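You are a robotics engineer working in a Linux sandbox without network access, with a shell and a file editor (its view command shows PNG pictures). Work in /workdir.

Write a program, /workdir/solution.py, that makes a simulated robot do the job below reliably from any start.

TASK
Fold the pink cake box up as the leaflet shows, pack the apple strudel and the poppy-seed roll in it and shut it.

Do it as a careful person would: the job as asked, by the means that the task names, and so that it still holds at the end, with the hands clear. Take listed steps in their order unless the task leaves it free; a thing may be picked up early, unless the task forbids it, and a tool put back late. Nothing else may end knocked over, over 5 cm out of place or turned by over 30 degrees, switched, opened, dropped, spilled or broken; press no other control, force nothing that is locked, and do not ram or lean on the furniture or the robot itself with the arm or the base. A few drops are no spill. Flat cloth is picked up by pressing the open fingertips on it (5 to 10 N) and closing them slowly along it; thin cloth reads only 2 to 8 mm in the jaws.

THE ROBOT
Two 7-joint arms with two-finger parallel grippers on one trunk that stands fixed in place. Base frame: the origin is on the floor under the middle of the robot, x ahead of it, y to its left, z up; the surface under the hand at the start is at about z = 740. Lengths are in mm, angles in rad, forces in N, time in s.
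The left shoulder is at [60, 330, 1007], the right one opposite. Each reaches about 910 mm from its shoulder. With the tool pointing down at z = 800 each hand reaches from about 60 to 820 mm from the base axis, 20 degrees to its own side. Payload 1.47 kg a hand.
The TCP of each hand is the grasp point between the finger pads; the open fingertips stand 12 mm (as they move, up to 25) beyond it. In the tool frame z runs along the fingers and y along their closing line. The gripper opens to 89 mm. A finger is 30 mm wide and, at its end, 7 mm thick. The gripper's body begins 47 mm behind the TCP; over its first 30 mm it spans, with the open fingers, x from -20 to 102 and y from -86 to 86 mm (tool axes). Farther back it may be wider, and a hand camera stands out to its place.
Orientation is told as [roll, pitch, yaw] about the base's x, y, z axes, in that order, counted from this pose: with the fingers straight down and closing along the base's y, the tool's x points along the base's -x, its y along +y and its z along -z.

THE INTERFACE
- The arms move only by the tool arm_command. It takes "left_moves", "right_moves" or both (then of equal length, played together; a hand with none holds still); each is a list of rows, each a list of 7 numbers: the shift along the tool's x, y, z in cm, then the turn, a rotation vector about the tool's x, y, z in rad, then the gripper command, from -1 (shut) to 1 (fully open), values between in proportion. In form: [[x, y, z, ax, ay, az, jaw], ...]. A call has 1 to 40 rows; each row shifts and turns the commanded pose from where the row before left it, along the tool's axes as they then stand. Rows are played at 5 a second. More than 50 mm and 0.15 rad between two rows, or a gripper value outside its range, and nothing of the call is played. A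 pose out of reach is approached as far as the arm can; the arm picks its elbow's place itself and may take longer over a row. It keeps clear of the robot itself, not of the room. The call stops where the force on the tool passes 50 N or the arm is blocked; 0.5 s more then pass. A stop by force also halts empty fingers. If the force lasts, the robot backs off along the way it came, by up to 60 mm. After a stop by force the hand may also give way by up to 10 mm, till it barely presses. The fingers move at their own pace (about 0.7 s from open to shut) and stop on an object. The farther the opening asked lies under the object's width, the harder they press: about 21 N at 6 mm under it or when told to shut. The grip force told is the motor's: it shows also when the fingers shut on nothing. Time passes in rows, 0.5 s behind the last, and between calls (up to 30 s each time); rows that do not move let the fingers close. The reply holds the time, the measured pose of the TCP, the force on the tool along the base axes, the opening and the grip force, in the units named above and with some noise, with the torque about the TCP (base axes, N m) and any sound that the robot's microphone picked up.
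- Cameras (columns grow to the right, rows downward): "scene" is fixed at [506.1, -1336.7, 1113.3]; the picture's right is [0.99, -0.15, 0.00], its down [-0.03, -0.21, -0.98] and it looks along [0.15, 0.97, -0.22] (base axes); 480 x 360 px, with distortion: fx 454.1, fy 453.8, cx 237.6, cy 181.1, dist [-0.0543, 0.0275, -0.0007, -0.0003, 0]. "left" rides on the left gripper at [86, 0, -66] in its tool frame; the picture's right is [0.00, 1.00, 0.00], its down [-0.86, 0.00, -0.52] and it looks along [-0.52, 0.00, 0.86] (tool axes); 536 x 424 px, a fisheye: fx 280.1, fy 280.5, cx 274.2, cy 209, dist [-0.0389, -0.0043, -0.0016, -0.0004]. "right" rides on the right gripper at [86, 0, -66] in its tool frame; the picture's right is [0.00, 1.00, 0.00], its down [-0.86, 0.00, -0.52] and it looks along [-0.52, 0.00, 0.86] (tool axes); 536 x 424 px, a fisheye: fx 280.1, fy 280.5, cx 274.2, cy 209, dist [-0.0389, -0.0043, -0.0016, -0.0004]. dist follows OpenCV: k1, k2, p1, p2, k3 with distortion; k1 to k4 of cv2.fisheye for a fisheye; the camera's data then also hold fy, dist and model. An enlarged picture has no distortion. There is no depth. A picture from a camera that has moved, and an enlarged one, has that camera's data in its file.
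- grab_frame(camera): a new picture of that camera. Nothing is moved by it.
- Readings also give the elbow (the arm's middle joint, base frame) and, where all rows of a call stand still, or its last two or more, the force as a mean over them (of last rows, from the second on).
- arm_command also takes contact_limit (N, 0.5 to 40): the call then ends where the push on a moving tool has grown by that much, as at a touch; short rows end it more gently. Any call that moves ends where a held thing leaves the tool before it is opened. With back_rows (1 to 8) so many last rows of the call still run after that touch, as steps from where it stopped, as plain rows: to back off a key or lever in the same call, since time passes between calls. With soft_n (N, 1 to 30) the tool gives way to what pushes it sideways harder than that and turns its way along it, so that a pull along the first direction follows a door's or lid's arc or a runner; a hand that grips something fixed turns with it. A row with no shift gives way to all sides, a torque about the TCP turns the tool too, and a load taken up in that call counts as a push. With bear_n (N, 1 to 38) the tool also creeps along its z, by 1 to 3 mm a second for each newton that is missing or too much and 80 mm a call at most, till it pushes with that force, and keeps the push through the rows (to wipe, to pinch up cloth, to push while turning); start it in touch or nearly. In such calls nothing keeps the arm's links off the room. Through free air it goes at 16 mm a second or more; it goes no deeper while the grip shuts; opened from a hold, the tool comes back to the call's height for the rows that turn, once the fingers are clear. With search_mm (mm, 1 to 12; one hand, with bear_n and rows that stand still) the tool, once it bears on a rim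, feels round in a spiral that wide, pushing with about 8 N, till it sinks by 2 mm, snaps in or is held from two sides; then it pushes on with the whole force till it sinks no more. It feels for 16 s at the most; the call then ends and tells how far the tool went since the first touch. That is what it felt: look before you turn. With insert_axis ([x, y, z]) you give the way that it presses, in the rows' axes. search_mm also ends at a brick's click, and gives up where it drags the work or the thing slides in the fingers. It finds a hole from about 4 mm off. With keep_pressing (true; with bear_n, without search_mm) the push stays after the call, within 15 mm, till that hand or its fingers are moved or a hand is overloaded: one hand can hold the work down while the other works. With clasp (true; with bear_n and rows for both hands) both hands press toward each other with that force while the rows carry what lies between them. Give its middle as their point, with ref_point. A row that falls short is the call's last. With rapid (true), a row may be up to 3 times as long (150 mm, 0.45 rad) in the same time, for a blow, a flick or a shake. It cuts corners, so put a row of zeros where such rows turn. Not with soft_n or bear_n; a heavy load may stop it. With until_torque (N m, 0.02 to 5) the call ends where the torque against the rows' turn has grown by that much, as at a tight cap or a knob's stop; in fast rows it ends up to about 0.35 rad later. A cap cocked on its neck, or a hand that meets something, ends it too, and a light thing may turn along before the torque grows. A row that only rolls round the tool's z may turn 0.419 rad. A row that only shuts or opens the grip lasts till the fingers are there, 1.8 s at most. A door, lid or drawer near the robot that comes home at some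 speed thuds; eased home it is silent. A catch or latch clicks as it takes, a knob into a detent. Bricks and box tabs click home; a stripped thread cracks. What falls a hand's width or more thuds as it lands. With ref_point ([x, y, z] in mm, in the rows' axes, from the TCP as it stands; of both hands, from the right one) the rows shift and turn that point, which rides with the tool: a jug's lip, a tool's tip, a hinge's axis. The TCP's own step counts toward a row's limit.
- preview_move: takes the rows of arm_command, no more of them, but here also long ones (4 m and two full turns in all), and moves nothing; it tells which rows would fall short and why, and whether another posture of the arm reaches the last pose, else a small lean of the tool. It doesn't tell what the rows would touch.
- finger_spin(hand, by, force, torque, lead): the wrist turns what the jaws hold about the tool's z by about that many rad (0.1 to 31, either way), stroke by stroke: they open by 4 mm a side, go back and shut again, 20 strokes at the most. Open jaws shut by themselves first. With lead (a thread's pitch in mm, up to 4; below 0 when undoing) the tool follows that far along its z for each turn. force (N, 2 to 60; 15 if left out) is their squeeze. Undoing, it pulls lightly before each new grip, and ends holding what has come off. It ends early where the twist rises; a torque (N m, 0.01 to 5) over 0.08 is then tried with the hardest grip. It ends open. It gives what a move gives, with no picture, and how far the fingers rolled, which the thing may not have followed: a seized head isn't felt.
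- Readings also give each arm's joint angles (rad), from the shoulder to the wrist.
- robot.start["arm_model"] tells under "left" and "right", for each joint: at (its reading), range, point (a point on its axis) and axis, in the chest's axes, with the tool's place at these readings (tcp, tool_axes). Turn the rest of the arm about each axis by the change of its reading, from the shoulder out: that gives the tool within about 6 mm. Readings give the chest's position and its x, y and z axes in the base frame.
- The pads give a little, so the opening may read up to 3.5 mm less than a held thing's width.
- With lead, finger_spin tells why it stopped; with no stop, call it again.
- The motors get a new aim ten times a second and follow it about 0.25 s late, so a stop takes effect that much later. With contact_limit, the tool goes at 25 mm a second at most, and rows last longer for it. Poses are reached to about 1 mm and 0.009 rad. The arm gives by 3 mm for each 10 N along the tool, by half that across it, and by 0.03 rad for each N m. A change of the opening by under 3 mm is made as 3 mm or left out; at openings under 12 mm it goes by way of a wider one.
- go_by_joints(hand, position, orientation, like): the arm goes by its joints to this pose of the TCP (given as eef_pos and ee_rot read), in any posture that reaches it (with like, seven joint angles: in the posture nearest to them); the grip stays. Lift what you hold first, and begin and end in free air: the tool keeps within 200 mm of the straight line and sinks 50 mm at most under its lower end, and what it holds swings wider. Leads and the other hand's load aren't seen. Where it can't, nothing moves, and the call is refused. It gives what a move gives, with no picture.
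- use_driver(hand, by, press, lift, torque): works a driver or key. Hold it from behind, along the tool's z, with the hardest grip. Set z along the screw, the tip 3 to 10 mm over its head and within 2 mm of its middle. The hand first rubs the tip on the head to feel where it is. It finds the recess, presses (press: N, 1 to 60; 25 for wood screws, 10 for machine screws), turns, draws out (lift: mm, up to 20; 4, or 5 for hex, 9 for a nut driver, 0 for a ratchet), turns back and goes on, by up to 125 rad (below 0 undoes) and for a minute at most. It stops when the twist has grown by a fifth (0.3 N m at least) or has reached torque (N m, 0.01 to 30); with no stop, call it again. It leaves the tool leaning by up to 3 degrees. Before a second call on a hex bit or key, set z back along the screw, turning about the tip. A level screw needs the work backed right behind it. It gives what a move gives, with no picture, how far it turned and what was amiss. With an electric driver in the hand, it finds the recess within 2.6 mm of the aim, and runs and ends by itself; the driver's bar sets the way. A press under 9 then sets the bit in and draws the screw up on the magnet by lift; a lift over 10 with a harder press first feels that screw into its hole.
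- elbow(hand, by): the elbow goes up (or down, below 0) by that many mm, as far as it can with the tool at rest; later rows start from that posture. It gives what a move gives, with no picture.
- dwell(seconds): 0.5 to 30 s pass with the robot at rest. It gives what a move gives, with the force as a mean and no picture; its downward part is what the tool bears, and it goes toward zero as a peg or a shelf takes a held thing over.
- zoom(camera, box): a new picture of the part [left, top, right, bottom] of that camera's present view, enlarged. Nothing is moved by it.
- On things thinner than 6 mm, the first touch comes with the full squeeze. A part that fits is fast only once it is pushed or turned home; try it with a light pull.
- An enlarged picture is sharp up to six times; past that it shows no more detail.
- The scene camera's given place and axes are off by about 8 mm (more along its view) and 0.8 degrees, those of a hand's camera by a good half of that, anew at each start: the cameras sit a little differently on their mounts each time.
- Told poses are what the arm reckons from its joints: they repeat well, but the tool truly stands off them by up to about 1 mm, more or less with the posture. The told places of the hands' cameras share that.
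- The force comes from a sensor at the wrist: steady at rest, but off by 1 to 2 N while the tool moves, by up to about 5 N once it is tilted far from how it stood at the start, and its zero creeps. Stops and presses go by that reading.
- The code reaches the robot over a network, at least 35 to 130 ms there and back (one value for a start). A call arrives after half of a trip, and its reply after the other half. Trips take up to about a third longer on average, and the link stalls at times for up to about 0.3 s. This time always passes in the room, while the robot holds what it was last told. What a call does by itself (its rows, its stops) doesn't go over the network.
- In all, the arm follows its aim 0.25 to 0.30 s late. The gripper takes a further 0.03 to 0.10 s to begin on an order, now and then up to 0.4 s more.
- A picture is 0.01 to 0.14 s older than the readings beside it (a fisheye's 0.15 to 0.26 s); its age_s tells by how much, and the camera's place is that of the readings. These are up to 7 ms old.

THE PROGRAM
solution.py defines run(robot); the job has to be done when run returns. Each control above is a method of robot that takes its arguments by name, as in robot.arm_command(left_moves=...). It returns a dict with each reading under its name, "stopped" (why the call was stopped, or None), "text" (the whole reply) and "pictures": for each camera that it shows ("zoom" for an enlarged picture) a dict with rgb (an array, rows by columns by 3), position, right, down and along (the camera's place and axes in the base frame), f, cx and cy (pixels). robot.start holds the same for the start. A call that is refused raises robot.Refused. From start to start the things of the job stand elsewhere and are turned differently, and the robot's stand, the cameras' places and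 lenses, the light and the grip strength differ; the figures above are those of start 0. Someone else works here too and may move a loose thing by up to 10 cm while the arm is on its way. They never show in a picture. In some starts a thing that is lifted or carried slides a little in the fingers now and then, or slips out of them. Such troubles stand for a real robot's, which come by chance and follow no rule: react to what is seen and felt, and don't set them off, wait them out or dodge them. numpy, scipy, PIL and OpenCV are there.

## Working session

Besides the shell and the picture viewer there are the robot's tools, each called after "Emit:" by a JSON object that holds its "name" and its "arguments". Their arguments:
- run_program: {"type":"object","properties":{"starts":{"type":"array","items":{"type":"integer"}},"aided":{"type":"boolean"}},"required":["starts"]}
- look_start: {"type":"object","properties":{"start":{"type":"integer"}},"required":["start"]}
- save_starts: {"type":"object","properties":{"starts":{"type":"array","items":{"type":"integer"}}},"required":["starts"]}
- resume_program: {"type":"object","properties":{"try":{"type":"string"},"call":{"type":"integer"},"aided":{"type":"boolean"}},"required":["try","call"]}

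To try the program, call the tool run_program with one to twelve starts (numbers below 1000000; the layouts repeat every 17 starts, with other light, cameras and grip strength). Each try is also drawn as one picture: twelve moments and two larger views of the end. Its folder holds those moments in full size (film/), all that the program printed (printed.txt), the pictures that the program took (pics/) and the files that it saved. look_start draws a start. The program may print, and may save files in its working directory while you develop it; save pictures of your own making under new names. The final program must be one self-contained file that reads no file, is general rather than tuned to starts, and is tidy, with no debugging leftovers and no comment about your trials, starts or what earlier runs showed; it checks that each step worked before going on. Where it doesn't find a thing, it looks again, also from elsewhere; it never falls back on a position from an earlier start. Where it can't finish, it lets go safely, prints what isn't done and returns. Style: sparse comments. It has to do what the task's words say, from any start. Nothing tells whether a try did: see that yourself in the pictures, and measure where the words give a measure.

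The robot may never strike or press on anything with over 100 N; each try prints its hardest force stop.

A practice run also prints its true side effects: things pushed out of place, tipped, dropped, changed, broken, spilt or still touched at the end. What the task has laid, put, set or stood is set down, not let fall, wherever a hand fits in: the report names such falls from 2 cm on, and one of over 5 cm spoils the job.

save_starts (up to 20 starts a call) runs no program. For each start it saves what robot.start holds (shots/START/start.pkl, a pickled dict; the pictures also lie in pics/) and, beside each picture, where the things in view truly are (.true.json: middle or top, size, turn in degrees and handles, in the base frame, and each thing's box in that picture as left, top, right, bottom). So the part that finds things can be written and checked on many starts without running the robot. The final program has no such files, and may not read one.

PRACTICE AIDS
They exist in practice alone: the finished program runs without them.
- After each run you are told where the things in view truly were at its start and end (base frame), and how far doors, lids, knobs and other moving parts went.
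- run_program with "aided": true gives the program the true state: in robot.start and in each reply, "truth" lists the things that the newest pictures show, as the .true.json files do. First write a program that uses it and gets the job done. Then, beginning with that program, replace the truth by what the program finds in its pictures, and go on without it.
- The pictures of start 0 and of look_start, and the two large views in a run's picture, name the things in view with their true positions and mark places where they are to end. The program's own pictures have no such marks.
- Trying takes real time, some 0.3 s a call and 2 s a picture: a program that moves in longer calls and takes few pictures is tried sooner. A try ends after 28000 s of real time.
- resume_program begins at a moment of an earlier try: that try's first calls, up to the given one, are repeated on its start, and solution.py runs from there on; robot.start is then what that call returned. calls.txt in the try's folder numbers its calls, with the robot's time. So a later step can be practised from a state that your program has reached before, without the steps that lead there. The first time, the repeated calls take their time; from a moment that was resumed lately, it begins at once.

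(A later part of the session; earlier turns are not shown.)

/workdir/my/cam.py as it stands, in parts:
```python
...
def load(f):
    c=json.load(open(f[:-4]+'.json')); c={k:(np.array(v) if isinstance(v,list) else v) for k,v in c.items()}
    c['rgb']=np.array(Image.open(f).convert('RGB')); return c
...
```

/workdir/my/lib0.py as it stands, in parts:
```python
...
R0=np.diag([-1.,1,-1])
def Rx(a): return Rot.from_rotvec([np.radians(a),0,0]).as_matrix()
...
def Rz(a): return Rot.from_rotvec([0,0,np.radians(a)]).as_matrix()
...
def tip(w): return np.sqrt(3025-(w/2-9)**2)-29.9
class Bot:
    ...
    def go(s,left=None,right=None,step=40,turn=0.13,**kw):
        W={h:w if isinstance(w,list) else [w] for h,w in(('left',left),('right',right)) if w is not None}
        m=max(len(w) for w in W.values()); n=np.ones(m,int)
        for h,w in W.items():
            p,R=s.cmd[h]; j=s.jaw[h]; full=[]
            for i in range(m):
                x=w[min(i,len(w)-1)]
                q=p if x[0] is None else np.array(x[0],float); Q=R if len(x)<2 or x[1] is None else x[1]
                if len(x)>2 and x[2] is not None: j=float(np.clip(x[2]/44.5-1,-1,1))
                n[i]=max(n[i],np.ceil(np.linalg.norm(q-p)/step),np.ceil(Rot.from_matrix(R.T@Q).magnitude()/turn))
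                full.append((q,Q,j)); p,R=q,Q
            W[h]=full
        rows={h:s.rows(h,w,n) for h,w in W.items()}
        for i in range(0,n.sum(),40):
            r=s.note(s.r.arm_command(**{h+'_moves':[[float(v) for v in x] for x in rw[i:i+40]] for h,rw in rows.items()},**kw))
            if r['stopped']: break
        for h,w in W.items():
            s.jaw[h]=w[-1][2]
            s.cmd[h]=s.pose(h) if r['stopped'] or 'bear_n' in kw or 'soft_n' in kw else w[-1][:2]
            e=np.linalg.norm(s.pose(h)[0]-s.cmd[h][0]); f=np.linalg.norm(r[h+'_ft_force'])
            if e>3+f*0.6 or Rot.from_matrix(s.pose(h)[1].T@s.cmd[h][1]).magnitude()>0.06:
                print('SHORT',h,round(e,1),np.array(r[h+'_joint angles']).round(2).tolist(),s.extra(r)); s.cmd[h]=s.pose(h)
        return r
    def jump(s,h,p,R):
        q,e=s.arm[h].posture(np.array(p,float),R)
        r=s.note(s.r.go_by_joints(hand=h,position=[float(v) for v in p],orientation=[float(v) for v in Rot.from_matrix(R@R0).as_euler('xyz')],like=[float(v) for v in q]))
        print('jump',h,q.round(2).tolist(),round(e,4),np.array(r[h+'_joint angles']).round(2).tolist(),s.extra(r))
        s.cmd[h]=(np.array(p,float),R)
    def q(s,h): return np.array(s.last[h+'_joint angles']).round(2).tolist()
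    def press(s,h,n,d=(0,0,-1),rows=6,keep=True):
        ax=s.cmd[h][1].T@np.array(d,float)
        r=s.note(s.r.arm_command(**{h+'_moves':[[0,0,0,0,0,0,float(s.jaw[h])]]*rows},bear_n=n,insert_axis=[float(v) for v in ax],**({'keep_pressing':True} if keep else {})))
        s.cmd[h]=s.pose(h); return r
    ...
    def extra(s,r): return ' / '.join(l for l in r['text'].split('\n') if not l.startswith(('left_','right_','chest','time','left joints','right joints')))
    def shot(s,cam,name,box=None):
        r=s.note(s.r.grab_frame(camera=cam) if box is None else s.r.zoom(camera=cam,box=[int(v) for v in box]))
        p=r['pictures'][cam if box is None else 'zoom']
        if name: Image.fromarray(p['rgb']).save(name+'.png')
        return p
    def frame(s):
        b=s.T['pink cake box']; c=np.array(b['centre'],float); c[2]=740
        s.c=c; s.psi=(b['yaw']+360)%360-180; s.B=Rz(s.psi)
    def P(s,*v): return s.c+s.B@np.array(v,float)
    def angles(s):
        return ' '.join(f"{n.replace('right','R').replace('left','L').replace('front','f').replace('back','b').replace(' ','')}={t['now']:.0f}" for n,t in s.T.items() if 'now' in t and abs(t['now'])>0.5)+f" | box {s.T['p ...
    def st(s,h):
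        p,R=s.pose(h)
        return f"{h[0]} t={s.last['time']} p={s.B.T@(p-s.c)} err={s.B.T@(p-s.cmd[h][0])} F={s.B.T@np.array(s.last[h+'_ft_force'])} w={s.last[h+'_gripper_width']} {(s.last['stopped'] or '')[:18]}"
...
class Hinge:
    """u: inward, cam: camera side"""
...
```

View /workdir/start0/pics/000_scene.png

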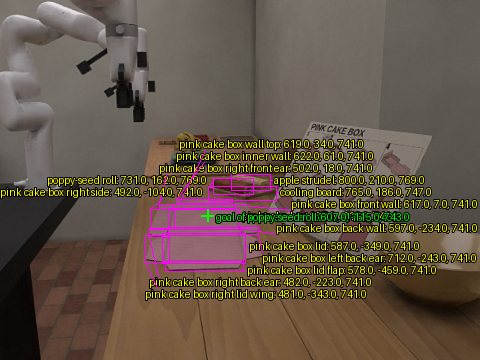

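```bash
cd /workdir; ls runs/002_start7 runs/003_start2 runs/004_start7 runs/005_start6 runs/012_start0 runs/013_start0; ls my pics; cat runs/013_start0/printed.txt | cut -c1-260
```

```text
runs/002_start7:
blank.png
blank_r1.png
blank_r2.png
calls.txt
film
film.png
leaf_a.png
leaf_all.png
leaf_b.png
leaf_c.png
leaf_d.png
leaf_e.png
pics
printed.txt
solution.py

runs/003_start2:
calls.txt
film
film.png
pics
printed.txt
r1.png
r2.png
r3.png
s3.png
solution.py
z1.png
z2.png

runs/004_start7:
calls.txt
film
film.png
l1.png
pics
printed.txt
r1.png
s1.png
s2.png
solution.py

runs/005_start6:
a0.png
a1.png
a2.png
a3.png
calls.txt
film
film.png
pics
printed.txt
solution.py

runs/012_start0:
a1.png
a2.png
a3.png
calls.txt
film
film.png
pics
printed.txt
solution.py

runs/013_start0:
a1.png
a2.png
b1.png
b2.png
calls.txt
film
film.png
pics
printed.txt
solution.py
my:
all_left_0.png
all_left_1.png
all_right_0.png
all_right_1.png
all_scene_0.png
all_scene_1.png
blank.png
cam.py
geo.py
kin.py
leaf.png
lib0.py
m.png
m2.png
mont.py
r1.py

pics:
jump left [-0.28, -0.81, -0.0, 2.61, 0.0, 1.35, 2.86] 0.0 [-0.33, -0.82, 0.03, 2.61, 0.02, 1.35, 2.83] 
jump right [0.29, -0.02, -0.0, 2.11, 0.0, 1.05, -1.2] 0.0 [0.38, -0.02, -0.09, 2.11, 0.0, 1.04, -1.2] 
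a r t=12.8 p=[-113.     0.    22.2] err=[0. 0. 0.] F=[ 0.2 -0.3  0.3] w=62.1 stopped in row 5 ( [0.41, 0.39, 0.07, 2.2, -0.1, 0.52, -0.92]
dz 0.3627017879859977
r t=13.7 p=[-112.7    0.2   21.8] err=[0.6 0.2 5.6] F=[-1.7 -1.4 10.5] w=63.2 
r t=14.8 p=[-109.3    1.7   23.9] err=[-0.3  1.7  5.8] F=[-3.5 -0.   9.9] w=54.8  5.6  | box [611.0, -113.0, 741.0] 175.0 tilt 0
8 57.84697831130062 3.2664171434692792
16 57.3814452409394 9.195779562119073
24 56.67645274060158 15.16062206245636
32 55.737932845976864 21.176957488387572
40 54.573959459038846 27.26217224964552
48 53.19484835546041 33.435523630792474
r t=16.5 p=[-97.9   1.1  32.1] err=[0. 0. 0.] F=[-0.8 -0.3  1.7] w=50.0 stopped in row 3 ( 0.0  | box [613.0, -113.0, 741.0] 175.0 tilt 0
r t=17.7 p=[-84.4   0.4  33.9] err=[1.  0.4 0.2] F=[ 0.7 -0.4  2.3] w=48.1  0.2  | box [612.0, -113.0, 741.0] 175.0 tilt 0
r t=20.1 p=[-123.     0.3   41.9] err=[ 0.   0.3 -0.2] F=[0.2 0.  0. ] w=88.8   | box [618.0, -114.0, 741.0] 175.0 tilt 0
r t=22.1 p=[-95.5  -0.3  13.5] err=[ 2.5 -0.3  4. ] F=[-0.9 -2.   8.3] w=89.6   | box [618.0, -114.0, 741.0] 175.0 tilt 0
40 80.1 14.2 r t=24.0 p=[-86.    0.2  26.1] err=[2.3 0.2 2.2] F=[ 1.3 -0.5  3.4] w=81.3  1.5  | box [618.0, -113.0, 741.0] 175.0 tilt 0
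70 68.9 29.2 r t=25.8 p=[-73.3  -0.7  33.7] err=[ 0.2 -0.7 -0.3] F=[-0.6  0.3  1.9] w=69.7  0.1  | box [616.0, -113.0, 741.0] 175.0 tilt 0
100 52.4 43.6 r t=27.6 p=[-53.7   0.3  37.7] err=[1.4 0.3 1.3] F=[1.6 0.8 3.7] w=52.9  0.0  | box [617.0, -113.0, 741.0] 175.0 tilt 0
SHORT right 16.9 [0.24, 1.39, 0.22, 0.43, 0.1, 2.04, -1.12] right hand out of reach, approached as far as the arm can: row 1 (row 1: the arm is stretched; short by 6.0 mm and 0.07 rad)
130 31.7 56.9 r t=29.0 p=[-53.6   0.3  37.2] err=[0. 0. 0.] F=[1.  1.3 3.1] w=45.9  0.0  | box [616.0, -113.0, 741.0] 175.0 tilt 0
140 r t=30.9 p=[-40.3  -1.1  47.3] err=[-1.2 -1.1 -1.4] F=[ 0.4  0.5 -0.1] w=32.1   | box [616.0, -113.0, 741.0] 175.0 tilt 0
150 r t=31.9 p=[-38.1  -0.9  43.8] err=[-0.5 -0.9 -2.1] F=[ 0.1 -0.2 -0.3] w=32.1   | box [616.0, -113.0, 741.0] 175.0 tilt 0
160 r t=33.0 p=[-38.2  -0.7  40.2] err=[-0.5 -0.7 -1.8] F=[ 0.  -0.2 -0.1] w=32.1   | box [616.0, -113.0, 741.0] 175.0 tilt 0
170 r t=33.8 p=[-35.7  -0.7  33.7] err=[-0.1 -0.7 -1.4] F=[ 0.1  0.1 -0.3] w=32.1   | box [616.0, -113.0, 741.0] 175.0 tilt 0
176 r t=34.7 p=[-36.   -0.7  29.1] err=[-1.1 -0.7 -1.8] F=[ 0.1 -0.1  0. ] w=32.1   | box [616.0, -113.0, 741.0] 175.0 tilt 0
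180 r t=35.5 p=[-35.6  -0.3  28. ] err=[-1.  -0.3 -0. ] F=[-0.5 -0.7  2.7] w=32.1   | box [616.0, -113.0, 741.0] 175.0 tilt 0
 | box [616.0, -113.0, 741.0] 175.0 tilt 0
b r t=42.4 p=[-105.1 -250.5   24.2] err=[0. 0. 0.] F=[ 0.4 -0.2  0.3] w=52.9 stopped in row 4 ( [0.05, 0.24, -0.1, 2.44, 0.05, 0.42, -1.57]
dz 0.6604643849683498
r t=43.3 p=[-104.  -250.6   23.7] err=[ 0.6 -0.6  5.5] F=[-3.4 -2.2 12.2] w=54.8 
r t=44.3 p=[-100.5 -250.1   25. ] err=[-0.3 -0.1  5.3] F=[-5.2 -0.1 11.7] w=45.6  8.9  | box [618.0, -112.0, 742.0] 176.0 tilt 0
8 48.882611256072266 2.504909216224278
16 48.455086520192275 8.094024707917923
24 47.80079938240388 13.71451890433674
32 46.924515023287256 19.381021344551566
40 45.83273747715982 25.10962084227981
48 44.533782252799504 30.918438835226585
r t=46.1 p=[ -88.7 -250.    32.2] err=[0. 0. 0.] F=[-0.5  0.1  1.8] w=41.6 stopped in row 3 ( 0.0  | box [621.0, -112.0, 742.0] 176.0 tilt 0
r t=47.9 p=[ -77.3 -249.6   32.5] err=[0.9 0.4 0.5] F=[1.7 0.1 3.2] w=39.7  0.4  | box [620.0, -112.0, 742.0] 175.0 tilt 0
r t=50.2 p=[-118.8 -249.4   42. ] err=[-0.3  0.6 -0.1] F=[ 0.2  0.1 -0.1] w=88.8   | box [620.0, -112.0, 742.0] 176.0 tilt 0
r t=52.2 p=[ -85.2 -250.7   12.9] err=[ 3.3 -0.7  3.1] F=[ 1.4 -0.5  5.8] w=89.6   | box [620.0, -112.0, 742.0] 176.0 tilt 0
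40 76.6 10.7 r t=54.2 p=[ -75.4 -250.5   25.7] err=[0. 0. 0.] F=[-0.6 -0.2  1.4] w=75.9 stopped in row 6 ( 0.2  | box [625.0, -112.0, 742.0] 176.0 tilt 0
70 66.1 22.7 r t=56.0 p=[ -65.4 -250.3   31.9] err=[ 1.  -0.3  0.8] F=[0.9 0.5 2.7] w=66.7  1.3  | box [624.0, -112.0, 742.0] 176.0 tilt 0
100 50.7 32.8 r t=57.9 p=[ -52.  -249.7   34.2] err=[-0.1  0.3 -0. ] F=[-0.5 -0.2  1.7] w=51.3  0.1  | box [624.0, -111.0, 741.0] 176.0 tilt 0
130 31.9 38.1 r t=59.7 p=[ -39.8 -249.7   31.2] err=[ 0.   0.3 -0. ] F=[-0.3  0.4  2.8] w=32.1  0.1  | box [625.0, -111.0, 742.0] 176.0 tilt 0
140 r t=61.3 p=[ -41.4 -249.9   42.3] err=[-0.   0.1 -0.9] F=[ 0.1  0.2 -0.4] w=31.6   | box [625.0, -111.0, 742.0] 176.0 tilt 0
150 r t=62.4 p=[ -40.9 -250.1   40.6] err=[-0.  -0.1 -1.1] F=[-0.1  0.1  0.1] w=31.6   | box [625.0, -111.0, 742.0] 176.0 tilt 0
160 r t=63.4 p=[ -40.9 -249.6   39.2] err=[0.6 0.4 0. ] F=[-0.2 -0.6 -0.1] w=31.6   | box [625.0, -111.0, 742.0] 176.0 tilt 0
170 r t=64.2 p=[ -40.1 -249.6   33.3] err=[-0.3  0.4 -0.6] F=[-0.   0.1 -0.2] w=31.6   | box [625.0, -111.0, 742.0] 176.0 tilt 0
176 r t=65.1 p=[ -39.1 -249.5   30.2] err=[ 0.2  0.5 -0.4] F=[-0.2 -0.1  0.2] w=31.6   | box [625.0, -111.0, 742.0] 176.0 tilt 0
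180 r t=65.9 p=[ -39.2 -249.5   27.8] err=[-0.1  0.5 -0.5] F=[-0.1 -0.1  0.8] w=31.6   | box [625.0, -111.0, 742.0] 176.0 tilt 0
 | box [625.0, -111.0, 742.0] 176.0 tilt 0
```

View /workdir/shots/0/pics/000_right.png

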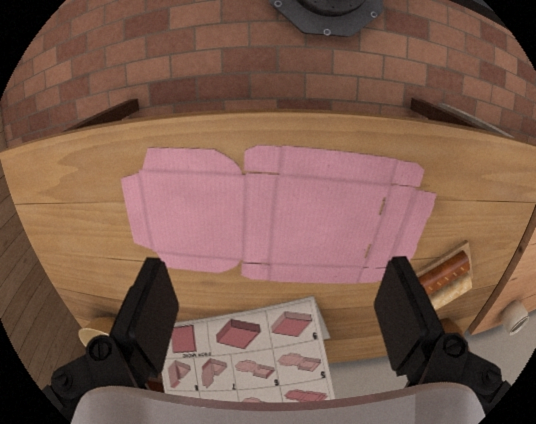

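View /workdir/my/leaf.png

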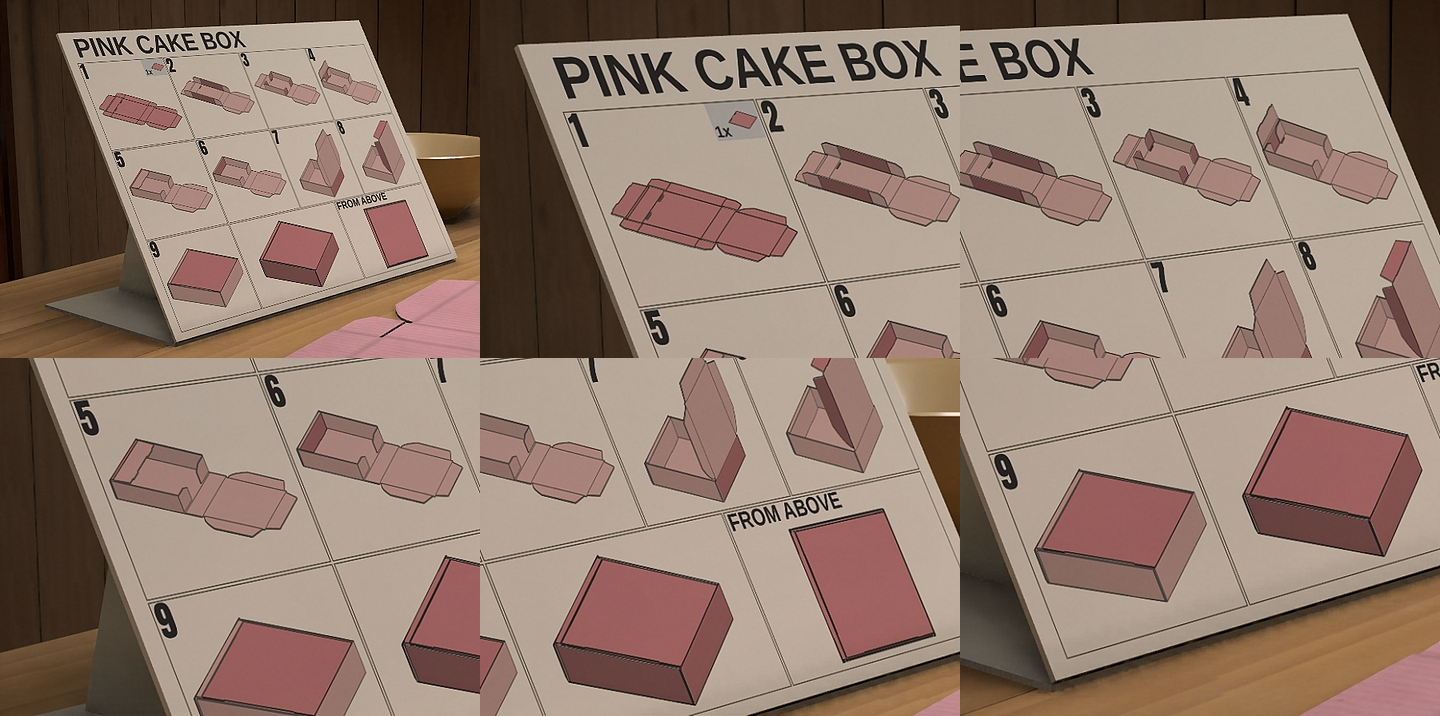

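```bash
cd /workdir; python3 -c "
import json
d=json.load(open('shots/0/pics/000_right.true.json'))
for k,v in d.items():
    if k!='things': print(k,v)
for t in d['things']: print(t)
"; cat runs/012_start0/solution.py | tail -n +135; cat runs/012_start0/printed.txt | cut -c1-220
```

```text
time_s 0.0
{'name': 'pink cake box', 'centre': [607.0, -113.0, 741.0], 'size': [183.0, 193.0, 3.0], 'yaw': 175.0, 'tilt': 0, 'foot_top_z': [740.0, 743.0], 'box': [269, 174, 392, 269]}
{'name': 'apple strudel', 'centre': [800.0, 210.0, 769.0], 'size': [52.0, 150.0, 30.0], 'yaw': -145.0, 'tilt': 0, 'foot_top_z': [754.0, 784.0], 'box': [426, 271, 474, 311]}
{'name': 'pink cake box inside', 'top': [607.0, -115.0, 743.0], 'size': [156.0, 156.0], 'yaw': 175.0}
{'name': 'poppy-seed roll', 'centre': [731.0, 162.0, 769.0], 'size': [52.0, 150.0, 30.0], 'yaw': -145.0, 'tilt': 0, 'foot_top_z': [754.0, 784.0], 'box': [415, 249, 472, 297]}
{'name': 'pink cake box right front ear', 'centre': [502.0, 18.0, 741.0], 'handles': [[508.0, 41.0, 741.0]], 'moves': 'turns', 'axis': [1.0, -0.08, 0.0], 'pivot': [499.0, -11.0, 741.0], 'now': -0.0, 'shut_open': [90.0, 0.0], 'box': [390, 160, 425, 187]}
{'name': 'pink cake box right back ear', 'centre': [482.0, -223.0, 741.0], 'handles': [[484.0, -244.0, 741.0]], 'moves': 'turns', 'axis': [-1.0, 0.08, 0.0], 'pivot': [483.0, -196.0, 741.0], 'now': 0.0, 'shut_open': [90.0, 0.0], 'box': [244, 145, 282, 174]}
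{'name': 'pink cake box right side', 'centre': [492.0, -104.0, 741.0], 'moves': 'turns', 'axis': [0.08, 1.0, 0.0], 'pivot': [516.0, -106.0, 741.0], 'now': 0.0, 'shut_open': [90.0, 0.0], 'box': [280, 145, 399, 185]}
{'name': 'pink cake box inner wall', 'centre': [622.0, 61.0, 741.0], 'handles': [[623.0, 77.0, 741.0]], 'moves': 'turns', 'axis': [1.0, -0.08, 0.0], 'pivot': [620.0, 38.0, 741.0], 'now': 0.0, 'shut_open': [90.0, 0.0], 'box': [393, 189, 437, 263]}
{'name': 'pink cake box right lid wing', 'centre': [481.0, -343.0, 741.0], 'handles': [[467.0, -353.0, 741.0]], 'moves': 'turns', 'axis': [0.08, 1.0, 0.0], 'pivot': [500.0, -341.0, 741.0], 'now': 0.0, 'shut_open': [90.0, 0.0], 'box': [141, 142, 242, 178]}
{'name': 'pink cake box wall top', 'centre': [619.0, 34.0, 741.0], 'moves': 'turns', 'axis': [1.0, -0.08, 0.0], 'pivot': [619.0, 31.0, 741.0], 'now': -0.0, 'shut_open': [90.0, 0.0], 'box': [389, 189, 418, 260]}
{'name': 'pink cake box front wall', 'centre': [617.0, 7.0, 741.0], 'moves': 'turns', 'axis': [1.0, -0.08, 0.0], 'pivot': [615.0, -17.0, 741.0], 'now': -0.0, 'shut_open': [90.0, 0.0], 'box': [366, 184, 415, 268]}
{'name': 'pink cake box back wall', 'centre': [597.0, -234.0, 741.0], 'moves': 'turns', 'axis': [-1.0, 0.08, 0.0], 'pivot': [599.0, -210.0, 741.0], 'now': -0.0, 'shut_open': [90.0, 0.0], 'box': [243, 172, 277, 264]}
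{'name': 'pink cake box lid', 'centre': [587.0, -349.0, 741.0], 'moves': 'turns', 'axis': [-1.0, 0.08, 0.0], 'pivot': [595.0, -257.0, 741.0], 'now': 0.0, 'shut_open': [90.0, 0.0], 'box': [139, 166, 246, 260]}
{'name': 'cooling board', 'centre': [765.0, 186.0, 747.0], 'size': [150.0, 190.0, 14.0], 'yaw': -145.0, 'tilt': 0, 'foot_top_z': [740.0, 754.0], 'box': [414, 239, 476, 288]}
{'name': 'pink cake box left back ear', 'centre': [712.0, -243.0, 741.0], 'handles': [[701.0, -262.0, 741.0]], 'moves': 'turns', 'axis': [-1.0, 0.08, 0.0], 'pivot': [715.0, -216.0, 741.0], 'now': 0.0, 'shut_open': [90.0, 0.0], 'box': [241, 263, 270, 281]}
{'name': 'pink cake box lid flap', 'centre': [578.0, -459.0, 741.0], 'handles': [[577.0, -472.0, 741.0]], 'moves': 'turns', 'axis': [-1.0, 0.08, 0.0], 'pivot': [579.0, -440.0, 741.0], 'now': 0.0, 'shut_open': [90.0, 0.0], 'box': [121, 172, 152, 249]}
    b.go(right=[(top(30),),(top(10),)],step=8); print('back',b.angles())
    for a in (45,60,75,90,105):
        b.go(right=(top(a),),step=4); print(a,b.st('right'),b.angles())
    b.go(right=[(top(60),),(top(30),)],step=8); print('back',b.angles())
    b.note(robot.dwell(seconds=10)); print(b.angles())
    b.go(right=[(top(60),),(top(90),)],step=8)
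    for a in (105,120,135):
        b.go(right=(top(a),),step=4); print(a,b.st('right'),b.angles())
    b.shot('scene','a2',[100,130,340,310])
    b.go(right=[(top(120),),(top(90),),(top(60),),(top(40),)],step=8); print('back',b.angles())
    for i in range(2):
        b.note(robot.dwell(seconds=20)); print(b.angles())
    b.shot('scene','a3',[100,130,340,310])
SHORT right 11.0 [1.8, -1.87, -2.24, 3.06, -3.07, 1.85, 3.06] right hand out of reach, approached as far as the arm can: row 6 (row 6: joint 5, 7 at its end (1 is at the shoulder); short by 11.0 mm and 0.0 rad)
r t=32.7 p=[-165.3  -40.2   15.4] err=[0. 0. 0.] F=[ 0.2 -0.1  0. ] w=0.0  [1.8, -1.87, -2.24, 3.06, -3.07, 1.85, 3.06]
0 r t=34.1 p=[-156.8  -39.4    6.3] err=[-2.9  0.6  1.8] F=[-6.7 -2.2  3.4] w=0.0  Rside=-4 | box [505.0, -114.0, 742.0] -179.0 tilt 0
5 r t=35.2 p=[-155.9  -39.4    9. ] err=[-2.   0.6  0.3] F=[-5.4 -1.8  1. ] w=0.0  Rside=-1 | box [506.0, -114.0, 742.0] -179.0 tilt 0
10 r t=36.2 p=[-155.   -39.8   12. ] err=[-1.6  0.2 -0.9] F=[-4.2 -0.9 -1.5] w=0.0  Rside=3 | box [507.0, -114.0, 741.0] -179.0 tilt 0
15 r t=37.2 p=[-154.1  -40.1   15.6] err=[-1.4 -0.1 -1.4] F=[-5.1 -2.2 -2.5] w=0.0  Rside=7 | box [508.0, -114.0, 741.0] -179.0 tilt 0
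20 r t=38.3 p=[-152.8  -40.1   18.9] err=[-1.3 -0.1 -2.1] F=[-4.1 -2.  -3.5] w=0.0  Rside=10 | box [508.0, -114.0, 741.0] -179.0 tilt 0
30 r t=39.5 p=[-150.1  -40.6   26.4] err=[-1.9 -0.6 -2.3] F=[-6.2 -2.6 -3.9] w=0.0  Rside=19 | box [509.0, -114.0, 741.0] -179.0 tilt 0
back Rside=4 | box [509.0, -114.0, 741.0] -179.0 tilt 0
30 r t=43.3 p=[-150.3  -39.8   26.9] err=[-2.1  0.2 -1.8] F=[-5.2 -2.6 -3.6] w=0.0  Rside=20 | box [509.0, -114.0, 741.0] -179.0 tilt 0
45 r t=44.8 p=[-143.6  -39.8   38. ] err=[-2.7  0.2 -0.9] F=[-6.4 -0.8 -2.3] w=0.0  Rside=35 | box [510.0, -114.0, 741.0] -178.0 tilt 0
60 r t=46.0 p=[-137.1  -39.8   44.9] err=[-3.6  0.2 -0.2] F=[-7.4 -2.5  0.2] w=0.0  Rside=47 | box [510.0, -114.0, 741.0] -178.0 tilt 0
back Rside=8 | box [511.0, -114.0, 741.0] -178.0 tilt 0
45 r t=50.3 p=[-144.5  -38.9   39.6] err=[-3.6  1.   0.7] F=[-7.5 -1.2  1.4] w=0.0  Rside=40 | box [512.0, -114.0, 741.0] -178.0 tilt 0
60 r t=51.5 p=[-136.8  -38.5   45.8] err=[-3.3  1.2  0.7] F=[-7.9 -0.9  2.1] w=0.0  Rside=52 | box [512.0, -114.0, 741.0] -178.0 tilt 0
75 r t=52.8 p=[-128.7  -38.3   50.8] err=[-4.   1.4  1.6] F=[-7.2 -0.8  2.7] w=0.0  Rside=64 | box [512.0, -114.0, 741.0] -178.0 tilt 0
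90 r t=54.0 p=[-118.7  -38.1   53.5] err=[-3.5  1.6  2.7] F=[-5.9  0.8  4.6] w=0.0  Rside=79 | box [512.0, -114.0, 741.0] -178.0 tilt 0
105 r t=55.3 p=[-107.6  -38.4   51.9] err=[-2.   1.3  2. ] F=[-4.5  1.   3.3] w=0.0  Rside=95 | box [512.0, -114.0, 741.0] -178.0 tilt 0
back Rside=46 | box [512.0, -114.0, 741.0] -178.0 tilt 0
Rside=46 | box [512.0, -114.0, 741.0] -177.0 tilt 0
105 r t=71.0 p=[-107.2  -39.2   50.3] err=[-1.7  0.5  0.4] F=[-4.9 -1.3  0.5] w=0.0  Rside=96 | box [512.0, -114.0, 741.0] -177.0 tilt 0
120 r t=72.2 p=[-97.5 -39.1  47.8] err=[-1.   0.6  1.2] F=[-4.3 -0.6  3.1] w=0.0  Rside=112 | box [512.0, -114.0, 741.0] -177.0 tilt 0
135 r t=73.5 p=[-88.8 -38.8  42.7] err=[-0.2  0.9  1.7] F=[-3.4 -0.7  3.7] w=0.0  Rside=130 | box [512.0, -114.0, 741.0] -177.0 tilt 0
back Rside=66 | box [512.0, -114.0, 741.0] -177.0 tilt 0
Rside=66 | box [512.0, -114.0, 741.0] -177.0 tilt 0
Rside=66 | box [512.0, -114.0, 741.0] -177.0 tilt 0
```

```bash
cd /workdir; cat >> my/lib0.py <<'EOF'
def rear(g,C,tau,w):
    t=np.radians(tau); d=-np.sin(t)*g.u-np.cos(t)*Z; c=np.cos(t)*g.u-np.sin(t)*Z
    p=g.H+C[0]*g.u+C[1]*Z-tip(w)*d+(w/2)*c
    return p,np.array([g.x,np.cross(d,g.x),d]).T,w
def arc(a,r,off=1.5):
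    a=np.radians(a); return np.array([-r*np.cos(a)-off*np.sin(a),1.5+r*np.sin(a)-off*np.cos(a)])
EOF
cat my/lib0.py > solution.py; cat >> solution.py <<'EOF'
def lift(b,h,name,Hb,ub,r,cam):
    b.frame(); g=Hinge(b.P(*Hb,0),b.B@np.array([*ub,0.]),cam)
    w=66; t0=-4.5
    b.go(**{h:[rear(g,(-r-8,60),t0,w),rear(g,(-r-8,6),t0,w)]})
    b.go(**{h:rear(g,(-r-8,-4),t0,w)},contact_limit=2,step=2); print(name,b.st(h),b.q(h))
    dz=b.cmd[h][0][2]-rear(g,(0,0),t0,w)[0][2]; print('dz',dz)
    b.go(**{h:rear(g,(-r-6,dz+0.2),t0,w)}); print(b.st(h))
    b.go(**{h:rear(g,(-r+4,dz+0.2),t0,w)},contact_limit=3,step=1.5); print(b.st(h),b.angles())
    du=(b.cmd[h][0]-rear(g,(-r,0),t0,w)[0])@g.u; print('du',du)
    return g,np.array([du,dz]),w,t0
def run(robot):
    b=Bot(robot); b.frame()
    Rl=b.B@Rx(-30)@Rz(-90)@R0
    b.jump('left',b.P(55,45,100),Rl)
    b.jump('right',[500,-200,950],b.B@Rz(-90)@R0)
    r=48; h='right'
    g,o,w,t0=lift(b,h,'a',(-91.5,-10),(1,0),r,[0,-1,0])
    b.go(left=[(b.P(55,45,60),Rl,0),(b.P(55,45,36),Rl,0)])
    b.press('left',25,rows=10); print(b.st('left'))
    b.go(right=rear(g,o+[-r+2.5,0.2],t0,w)); print(b.st(h),b.angles())
    way=[rear(g,o+arc(a,r-2.5-0.08*a)+[0,0.2],t0,w) for a in (8,16,24,32)]
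    b.go(right=way); print(b.st(h),b.angles(),b.extra(b.last))
    b.shot('scene','a1',[100,130,340,310])
    for a,rr in ((45,43),(60,42),(75,40),(90,39),(110,39),(130,39),(145,39),(155,39),(165,39),(172,39),(178,39),(185,39)):
        b.go(right=rear(g,o+arc(a,rr),t0 if a<90 else 0,w if a<90 else 30),step=5); print(a,b.st(h),b.angles())
    b.shot('scene','a2',[100,130,340,310])
    b.go(right=[rear(g,o+arc(a,39),0,30) for a in (160,130,100,70)]+[rear(g,(-40,80),0,30)],step=8); print(b.st(h),b.angles())
    b.shot('scene','a3',[100,130,340,310])
EOF
```

```text
(no output)
```

Emit:
{"name": "run_program", "arguments": {"starts": [0], "aided": true}}

```text
start 0: the program ran to its end; ended at 43 s after 26 calls; force stops 0; side effects: cake box is still touched; picture: runs/014_start0/film.png
truly, at the start (base frame, mm): pink cake box middle [607.0, -113.0, 741.0], turned 175.0 degrees; apple strudel middle [800.0, 210.0, 769.0], turned -145.0 degrees; pink cake box inside top [607.0, -115.0, 743.0], turned 175.0 degrees; poppy-seed roll middle [731.0, 162.0, 769.0], turned -145.0 degrees; pink cake box right front ear middle [502.0, 18.0, 741.0], turned to -0.0 degrees (shut 90.0, open 0.0); pink cake box right back ear middle [482.0, -223.0, 741.0], turned to 0.0 degrees (shut 90.0, open 0.0); pink cake box right side middle [492.0, -104.0, 741.0], turned to 0.0 degrees (shut 90.0, open 0.0); pink cake box inner wall middle [622.0, 61.0, 741.0], turned to 0.0 degrees (shut 90.0, open 0.0); pink cake box right lid wing middle [481.0, -343.0, 741.0], turned to 0.0 degrees (shut 90.0, open 0.0); pink cake box wall top middle [619.0, 34.0, 741.0], turned to -0.0 degrees (shut 90.0, open 0.0); pink cake box front wall middle [617.0, 7.0, 741.0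], turned to -0.0 degrees (shut 90.0, open 0.0); pink cake box back wall middle [597.0, -234.0, 741.0], turned to -0.0 degrees (shut 90.0, open 0.0); pink cake box lid middle [587.0, -349.0, 741.0], turned to 0.0 degrees (shut 90.0, open 0.0); cooling board middle [765.0, 186.0, 747.0], turned -145.0 degrees; pink cake box left back ear middle [712.0, -243.0, 741.0], turned to 0.0 degrees (shut 90.0, open 0.0); pink cake box lid flap middle [578.0, -459.0, 741.0], turned to 0.0 degrees (shut 90.0, open 0.0)
truly, at the end (base frame, mm): pink cake box middle [611.0, -115.0, 741.0], turned 175.0 degrees; apple strudel middle [800.0, 210.0, 769.0], turned -145.0 degrees; pink cake box inside top [611.0, -117.0, 743.0], turned 175.0 degrees; poppy-seed roll middle [731.0, 162.0, 769.0], turned -145.0 degrees; pink cake box right side middle [496.0, -105.0, 742.0], turned to 0.0 degrees (shut 90.0, open 0.0); pink cake box left side middle [726.0, -126.0, 742.0], turned to 0.1 degrees (shut 90.0, open 0.0); pink cake box front wall middle [622.0, 5.0, 741.0], turned to 0.0 degrees (shut 90.0, open 0.0); pink cake box left front ear middle [737.0, -4.0, 742.0], turned to 0.0 degrees (shut 90.0, open 0.0); pink cake box right back ear middle [485.0, -225.0, 742.0], turned to 0.1 degrees (shut 90.0, open 0.0); pink cake box wall top middle [624.0, 32.0, 742.0], turned to -0.0 degrees (shut 90.0, open 0.0); pink cake box inner wall middle [626.0, 59.0, 742.0], turned to -0.0 degrees (shut 90.0, open 0.0); pink cake box right front ear middle [507.0, 17.0, 742.0], turned to 0.0 degrees (shut 90.0, open 0.0); pink cake box back wall middle [600.0, -236.0, 741.0], turned to 0.0 degrees (shut 90.0, open 0.0); pink cake box left back ear middle [715.0, -245.0, 742.0], turned to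 0.0 degrees (shut 90.0, open 0.0); pink cake box right lid wing middle [484.0, -345.0, 742.0], turned to 0.0 degrees (shut 90.0, open 0.0); pink cake box lid middle [590.0, -351.0, 742.0], turned to -0.0 degrees (shut 90.0, open 0.0)
truly, parts that move: pink cake box right front ear turns from 90 (shut) to 0 (open) degrees: -0 at the start, -0 to -0 on the way, 0 at the end; pink cake box right back ear turns from 90 (shut) to 0 (open) degrees: 0 at the start, 0 to 0.1 on the way, 0.1 at the end; pink cake box right side turns from 90 (shut) to 0 (open) degrees: 0 at the start, 0 to 0 on the way, 0 at the end; pink cake box inner wall turns from 90 (shut) to 0 (open) degrees: 0 at the start, 0 to 0 on the way, -0 at the end; pink cake box right lid wing turns from 90 (shut) to 0 (open) degrees: 0 at the start, 0 to 0 on the way, 0 at the end; pink cake box wall top turns from 90 (shut) to 0 (open) degrees: -0 at the start, -0 to -0 on the way, -0 at the end; pink cake box front wall turns from 90 (shut) to 0 (open) degrees: -0 at the start, -0 to -0 on the way, 0 at the end; pink cake box back wall turns from 90 (shut) to 0 (open) degrees: -0 at the start, -0 to -0 on the way, 0 at the end
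joint 7 at its end (1 is at the shoulder); short by 3.0 mm and 0.017 rad)
130 r t=36.2 p=[-111.3  -19.4   46.6] err=[0. 0. 0.] F=[ 0.1 -0.1 -0.1] w=30.0   | box [611.0, -115.0, 741.0] 175.0 tilt 0
SHORT right 63.3 [-0.8, 1.5, 1.61, 2.14, -1.6, 1.58, -3.06] right hand out of reach, approached as far as the arm can: row 1 (row 1: joint 7 at its end (1 is at the shoulder); short by 4.0 mm and 0.017 rad)
145 r t=37.0 p=[-110.4  -19.6   47.1] err=[0. 0. 0.] F=[ 0.1  0.  -0.2] w=30.0   | box [611.0, -115.0, 741.0] 175.0 tilt 0
SHORT right 64.4 [-0.8, 1.5, 1.61, 2.14, -1.6, 1.58, -3.06] right hand out of reach, approached as far as the arm can: row 1 (row 1: joint 7 at its end (1 is at the shoulder); short by 4.0 mm and 0.017 rad)
155 r t=38.0 p=[-109.4  -20.7   46.8] err=[0. 0. 0.] F=[ 0.1  0.  -0.2] w=30.0   | box [611.0, -115.0, 741.0] 175.0 tilt 0
SHORT right 64.8 [-0.8, 1.5, 1.61, 2.14, -1.6, 1.58, -3.06] right hand out of reach, approached as far as the arm can: row 1 (row 1: joint 7 at its end (1 is at the shoulder); short by 4.0 mm and 0.017 rad)
165 r t=38.9 p=[-108.5  -20.7   47.4] err=[0. 0. 0.] F=[ 0.1 -0.2  0. ] w=30.0   | box [611.0, -115.0, 741.0] 175.0 tilt 0
SHORT right 64.8 [-0.8, 1.5, 1.61, 2.14, -1.6, 1.58, -3.06] right hand out of reach, approached as far as the arm can: row 1 (row 1: joint 7 at its end (1 is at the shoulder); short by 4.0 mm and 0.017 rad)
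172 r t=39.8 p=[-107.8  -20.7   47.9] err=[0. 0. 0.] F=[ 0.  -0.2 -0.2] w=30.0   | box [611.0, -115.0, 741.0] 175.0 tilt 0
SHORT right 63.8 [-0.8, 1.5, 1.61, 2.14, -1.6, 1.58, -3.06] right hand out of reach, approached as far as the arm can: row 1 (row 1: joint 7 at its end (1 is at the shoulder); short by 4.0 mm and 0.017 rad)
178 r t=40.6 p=[-106.2  -21.7   47.4] err=[0. 0. 0.] F=[ 0.2 -0.2 -0.1] w=30.0   | box [611.0, -115.0, 741.0] 175.0 tilt 0
SHORT right 63.4 [-0.8, 1.5, 1.61, 2.13, -1.6, 1.58, -3.06] right hand out of reach, approached as far as the arm can: row 1 (row 1: joint 7 at its end (1 is at the shoulder); short by 4.0 mm and 0.017 rad)
185 r t=41.6 p=[-105.5  -21.7   47.4] err=[0. 0. 0.] F=[ 0.1  0.  -0.3] w=30.0   | box [611.0, -115.0, 741.0] 175.0 tilt 0
SHORT right 59.7 [-0.8, 1.5, 1.61, 2.13, -1.6, 1.58, -3.06] right hand out of reach, approached as far as the arm can: row 1 (row 1: joint 7 at its end (1 is at the shoulder); short by 8.0 mm and 0.035 rad)
r t=42.6 p=[-105.6  -21.7   47.3] err=[0. 0. 0.] F=[0.2 0.  0. ] w=30.0   | box [611.0, -115.0, 741.0] 175.0 tilt 0
```

```bash
cd /workdir; sed -i "s/s.extra(r)); s.cmd\[h\]=s.pose(h)$/s.extra(r)); s.cmd[h]=s.pose(h); s.ns=getattr(s,'ns',0)+1; assert s.ns<4/" my/lib0.py solution.py; sed -i "s/b.jump('right',\[500,-200,950\],b.B@Rz(-90)@R0)/b.jump('right',[500,-200,950],b.B@Rz(90)@R0)/" solution.py; grep -n "s.ns" solution.py | cut -c1-80
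```

```text
67:        W={h:w if isinstance(w,list) else [w] for h,w in(('left',left),('righ
87:                print('SHORT',h,round(e,1),np.array(r[h+'_joint angles']).rou
```

Emit:
{"name": "run_program", "arguments": {"starts": [0], "aided": true}}

```text
start 0: the program ran to its end; ended at 43 s after 26 calls; force stops 0; side effects: cake box is still touched; picture: runs/015_start0/film.png
truly, at the start (base frame, mm): pink cake box middle [607.0, -113.0, 741.0], turned 175.0 degrees; apple strudel middle [800.0, 210.0, 769.0], turned -145.0 degrees; pink cake box inside top [607.0, -115.0, 743.0], turned 175.0 degrees; poppy-seed roll middle [731.0, 162.0, 769.0], turned -145.0 degrees; pink cake box right front ear middle [502.0, 18.0, 741.0], turned to -0.0 degrees (shut 90.0, open 0.0); pink cake box right back ear middle [482.0, -223.0, 741.0], turned to 0.0 degrees (shut 90.0, open 0.0); pink cake box right side middle [492.0, -104.0, 741.0], turned to 0.0 degrees (shut 90.0, open 0.0); pink cake box inner wall middle [622.0, 61.0, 741.0], turned to 0.0 degrees (shut 90.0, open 0.0); pink cake box right lid wing middle [481.0, -343.0, 741.0], turned to 0.0 degrees (shut 90.0, open 0.0); pink cake box wall top middle [619.0, 34.0, 741.0], turned to -0.0 degrees (shut 90.0, open 0.0); pink cake box front wall middle [617.0, 7.0, 741.0], turned to -0.0 degrees (shut 90.0, open 0.0); pink cake box back wall middle [597.0, -234.0, 741.0], turned to -0.0 degrees (shut 90.0, open 0.0); pink cake box lid middle [587.0, -349.0, 741.0], turned to 0.0 degrees (shut 90.0, open 0.0); cooling board middle [765.0, 186.0, 747.0], turned -145.0 degrees; pink cake box left back ear middle [712.0, -243.0, 741.0], turned to 0.0 degrees (shut 90.0, open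 0.0); pink cake box lid flap middle [578.0, -459.0, 741.0], turned to 0.0 degrees (shut 90.0, open 0.0)
truly, at the end (base frame, mm): pink cake box middle [615.0, -117.0, 741.0], turned 175.0 degrees; apple strudel middle [800.0, 210.0, 769.0], turned -145.0 degrees; pink cake box inside top [614.0, -118.0, 743.0], turned 175.0 degrees; poppy-seed roll middle [731.0, 162.0, 769.0], turned -145.0 degrees; pink cake box left side middle [730.0, -128.0, 741.0], turned to 0.0 degrees (shut 90.0, open 0.0); pink cake box front wall middle [626.0, 4.0, 741.0], turned to 0.0 degrees (shut 90.0, open 0.0); pink cake box left front ear middle [741.0, -6.0, 742.0], turned to 0.0 degrees (shut 90.0, open 0.0); pink cake box right side middle [499.0, -106.0, 742.0], turned to 0.0 degrees (shut 90.0, open 0.0); pink cake box wall top middle [629.0, 31.0, 742.0], turned to -0.0 degrees (shut 90.0, open 0.0); pink cake box inner wall middle [631.0, 58.0, 742.0], turned to -0.0 degrees (shut 90.0, open 0.0); pink cake box right back ear middle [488.0, -225.0, 742.0], turned to 0.0 degrees (shut 90.0, open 0.0); pink cake box right front ear middle [511.0, 16.0, 742.0], turned to 0.0 degrees (shut 90.0, open 0.0); pink cake box back wall middle [603.0, -237.0, 741.0], turned to 0.0 degrees (shut 90.0, open 0.0); pink cake box left back ear middle [718.0, -247.0, 742.0], turned to 0.0 degrees (shut 90.0, open 0.0); pink cake box right lid wing middle [486.0, -345.0, 742.0], turned to -0.0 degrees (shut 90.0, open 0.0); cooling board middle [765.0, 186.0, 747.0], turned -145.0 degrees
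truly, parts that move: pink cake box right front ear turns from 90 (shut) to 0 (open) degrees: -0 at the start, -0 to -0 on the way, 0 at the end; pink cake box right back ear turns from 90 (shut) to 0 (open) degrees: 0 at the start, 0 to 0 on the way, 0 at the end; pink cake box right side turns from 90 (shut) to 0 (open) degrees: 0 at the start, 0 to 0 on the way, 0 at the end; pink cake box inner wall turns from 90 (shut) to 0 (open) degrees: 0 at the start, 0 to 0 on the way, -0 at the end; pink cake box right lid wing turns from 90 (shut) to 0 (open) degrees: 0 at the start, 0 to 0 on the way, -0 at the end; pink cake box wall top turns from 90 (shut) to 0 (open) degrees: -0 at the start, -0 to -0 on the way, -0 at the end; pink cake box front wall turns from 90 (shut) to 0 (open) degrees: -0 at the start, -0 to -0 on the way, 0 at the end; pink cake box back wall turns from 90 (shut) to 0 (open) degrees: -0 at the start, -0 to -0 on the way, 0 at the end
1.14, 0.41, 0.93, 1.71] 0.0 [0.34, 0.93, 0.2, 1.15, 0.42, 0.92, 1.7] 
jump right [0.29, -0.02, -0.0, 2.11, 0.0, 1.05, 1.95] 0.0 [0.51, -0.02, -0.22, 2.11, -0.0, 1.05, 1.95] 
a r t=14.8 p=[-116.   -10.    22.7] err=[0. 0. 0.] F=[ 0.  -0.3  0.6] w=65.9 stopped in row 5 ( [0.59, 0.36, -0.11, 2.26, -0.0, 0.45, 2.15]
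dz 0.5838590456580732
r t=15.7 p=[-115.3  -10.    22.9] err=[-1.1  0.  -0. ] F=[-0.   0.1  0.2] w=65.9 
r t=17.7 p=[-105.   -10.1   22.9] err=[-0.9 -0.1 -0. ] F=[-0.1 -0.   0. ] w=65.9   | box [610.0, -114.0, 742.0] 175.0 tilt 0
du 3.9999999999999853
l t=21.5 p=[58.5 43.8 30.8] err=[0. 0. 0.] F=[-8.6  2.3 24.7] w=0.0 
r t=22.3 p=[-102.3   -9.5   23.4] err=[-0.6  0.5  0.5] F=[ 0.   0.  -0.2] w=65.9   | box [614.0, -116.0, 741.0] 175.0 tilt 0
r t=23.8 p=[-94.6 -10.6  45.8] err=[-1.3 -0.6 -0.1] F=[ 0.   0.  -0.1] w=65.9   | box [614.0, -116.0, 741.0] 175.0 tilt 0 
45 r t=25.0 p=[-88.3 -10.1  54.4] err=[-0.6 -0.1  0.9] F=[ 0.   0.  -0.2] w=65.9   | box [614.0, -116.0, 741.0] 175.0 tilt 0
60 r t=26.4 p=[-79.2 -10.1  60. ] err=[-0.8 -0.1  0.2] F=[-0.1  0.1 -0.1] w=65.9   | box [614.0, -116.0, 741.0] 175.0 tilt 0
75 r t=27.8 p=[-69.  -10.2  62.4] err=[-1.  -0.2 -0. ] F=[-0.1 -0.   0.1] w=65.9   | box [614.0, -116.0, 741.0] 175.0 tilt 0
90 r t=29.6 p=[-74.2 -10.1  65.5] err=[-0.2 -0.1 -0.4] F=[ 0.  -0.1  0. ] w=30.0   | box [614.0, -116.0, 741.0] 175.0 tilt 0
110 r t=30.9 p=[-60.5  -9.9  63.4] err=[ 0.1  0.1 -0.6] F=[ 0.2  0.1 -0.1] w=30.0   | box [614.0, -116.0, 741.0] 175.0 tilt 0
130 r t=32.1 p=[-48.2  -9.9  57.1] err=[ 0.4  0.1 -0.6] F=[0.2 0.  0.1] w=30.0   | box [614.0, -116.0, 741.0] 175.0 tilt 0
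145 r t=33.4 p=[-41.4 -10.3  49.9] err=[ 0.1 -0.3 -0.6] F=[ 0.2 -0.1 -0.2] w=30.0   | box [614.0, -116.0, 741.0] 175.0 tilt 0
155 r t=34.4 p=[-38.1 -10.2  44.5] err=[-0.3 -0.2 -0.2] F=[0.1 0.  0. ] w=30.0   | box [614.0, -117.0, 741.0] 175.0 tilt 0
165 r t=35.4 p=[-35.  -10.3  38.7] err=[ 0.2 -0.3  0.3] F=[-0.   0.2 -0.1] w=30.0   | box [614.0, -117.0, 741.0] 175.0 tilt 0
172 r t=36.3 p=[-34.1 -10.2  33.7] err=[-0.1 -0.2 -0.1] F=[0.4 0.  0.1] w=30.0   | box [614.0, -117.0, 741.0] 175.0 tilt 0
178 r t=37.1 p=[-33.4 -10.2  29.9] err=[ 0.1 -0.2  0.2] F=[0.1 0.  0.1] w=30.0   | box [614.0, -117.0, 741.0] 175.0 tilt 0
185 r t=38.0 p=[-33.3 -10.1  27.8] err=[ 0.2 -0.1  2.8] F=[-1.8 -1.9  6.3] w=30.5   | box [614.0, -117.0, 741.0] 175.0 tilt 0
r t=42.6 p=[-116.8   -9.6  105.5] err=[-0.3  0.4  0.7] F=[0.4 0.  0. ] w=30.0   | box [615.0, -117.0, 741.0] 175.0 tilt 0
```

```bash
cd /workdir; cat my/lib0.py > solution.py; cat >> solution.py <<'EOF'
def lift(b,h,name,Hb,ub,r,cam):
    b.frame(); g=Hinge(b.P(*Hb,0),b.B@np.array([*ub,0.]),cam)
    w=66; t0=-4.5
    b.go(**{h:[rear(g,(-r-8,60),t0,w),rear(g,(-r-8,6),t0,w)]})
    b.go(**{h:rear(g,(-r-8,-4),t0,w)},contact_limit=2,step=2); print(name,b.st(h),b.q(h))
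    dz=b.cmd[h][0][2]-rear(g,(0,0),t0,w)[0][2]; print('dz',dz)
    b.go(**{h:rear(g,(-r-6,dz),t0,w)}); print(b.st(h))
    b.go(**{h:rear(g,(-r+8,dz),t0,w)},contact_limit=3,step=1.5); print(b.st(h),b.angles())
    du=(b.cmd[h][0]-rear(g,(-r,0),t0,w)[0])@g.u; print('du',du)
    return g,np.array([du,dz]),w,t0
def run(robot):
    b=Bot(robot); b.frame()
    Rl=b.B@Rx(-30)@Rz(-90)@R0
    b.jump('left',b.P(55,45,100),Rl)
    b.jump('right',[500,-200,950],b.B@Rz(90)@R0)
    r=48; h='right'
    b.go(left=[(b.P(55,45,60),Rl,0),(b.P(55,45,36),Rl,0)])
    b.press('left',25,rows=10); print(b.st('left'))
    for push,sl in ((1.5,0.05),(3,0.1),(5,0.15)):
        g,o,w,t0=lift(b,h,'a',(-91.5,-10),(1,0),r,[0,-1,0])
        b.go(right=rear(g,o+[-r+push,0],t0,w)); print(b.st(h),b.st('left'),b.angles())
        way=[rear(g,o+arc(a,r-push-sl*a),t0,w) for a in (8,16,24,32)]
        b.go(right=way); print(b.st(h),b.angles(),b.extra(b.last))
        if b.T['right side']['now']>15: break
    else: return
    b.shot('scene','a1',[100,130,340,310])
    for a,rr in ((45,43),(60,42),(75,40),(90,39),(110,39),(130,39),(145,39),(155,39),(165,39),(172,39),(178,39),(185,39)):
        b.go(right=rear(g,o+arc(a,rr),t0 if a<90 else 0,w if a<90 else 30),step=5); print(a,b.st(h),b.angles())
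    b.shot('scene','a2',[100,130,340,310])
    b.go(right=[rear(g,o+arc(a,39),0,30) for a in (160,130,100,70)]+[rear(g,(-40,80),0,30)],step=8); print(b.st(h),b.angles())
    b.shot('scene','a3',[100,130,340,310])
EOF
```

```text
(no output)
```

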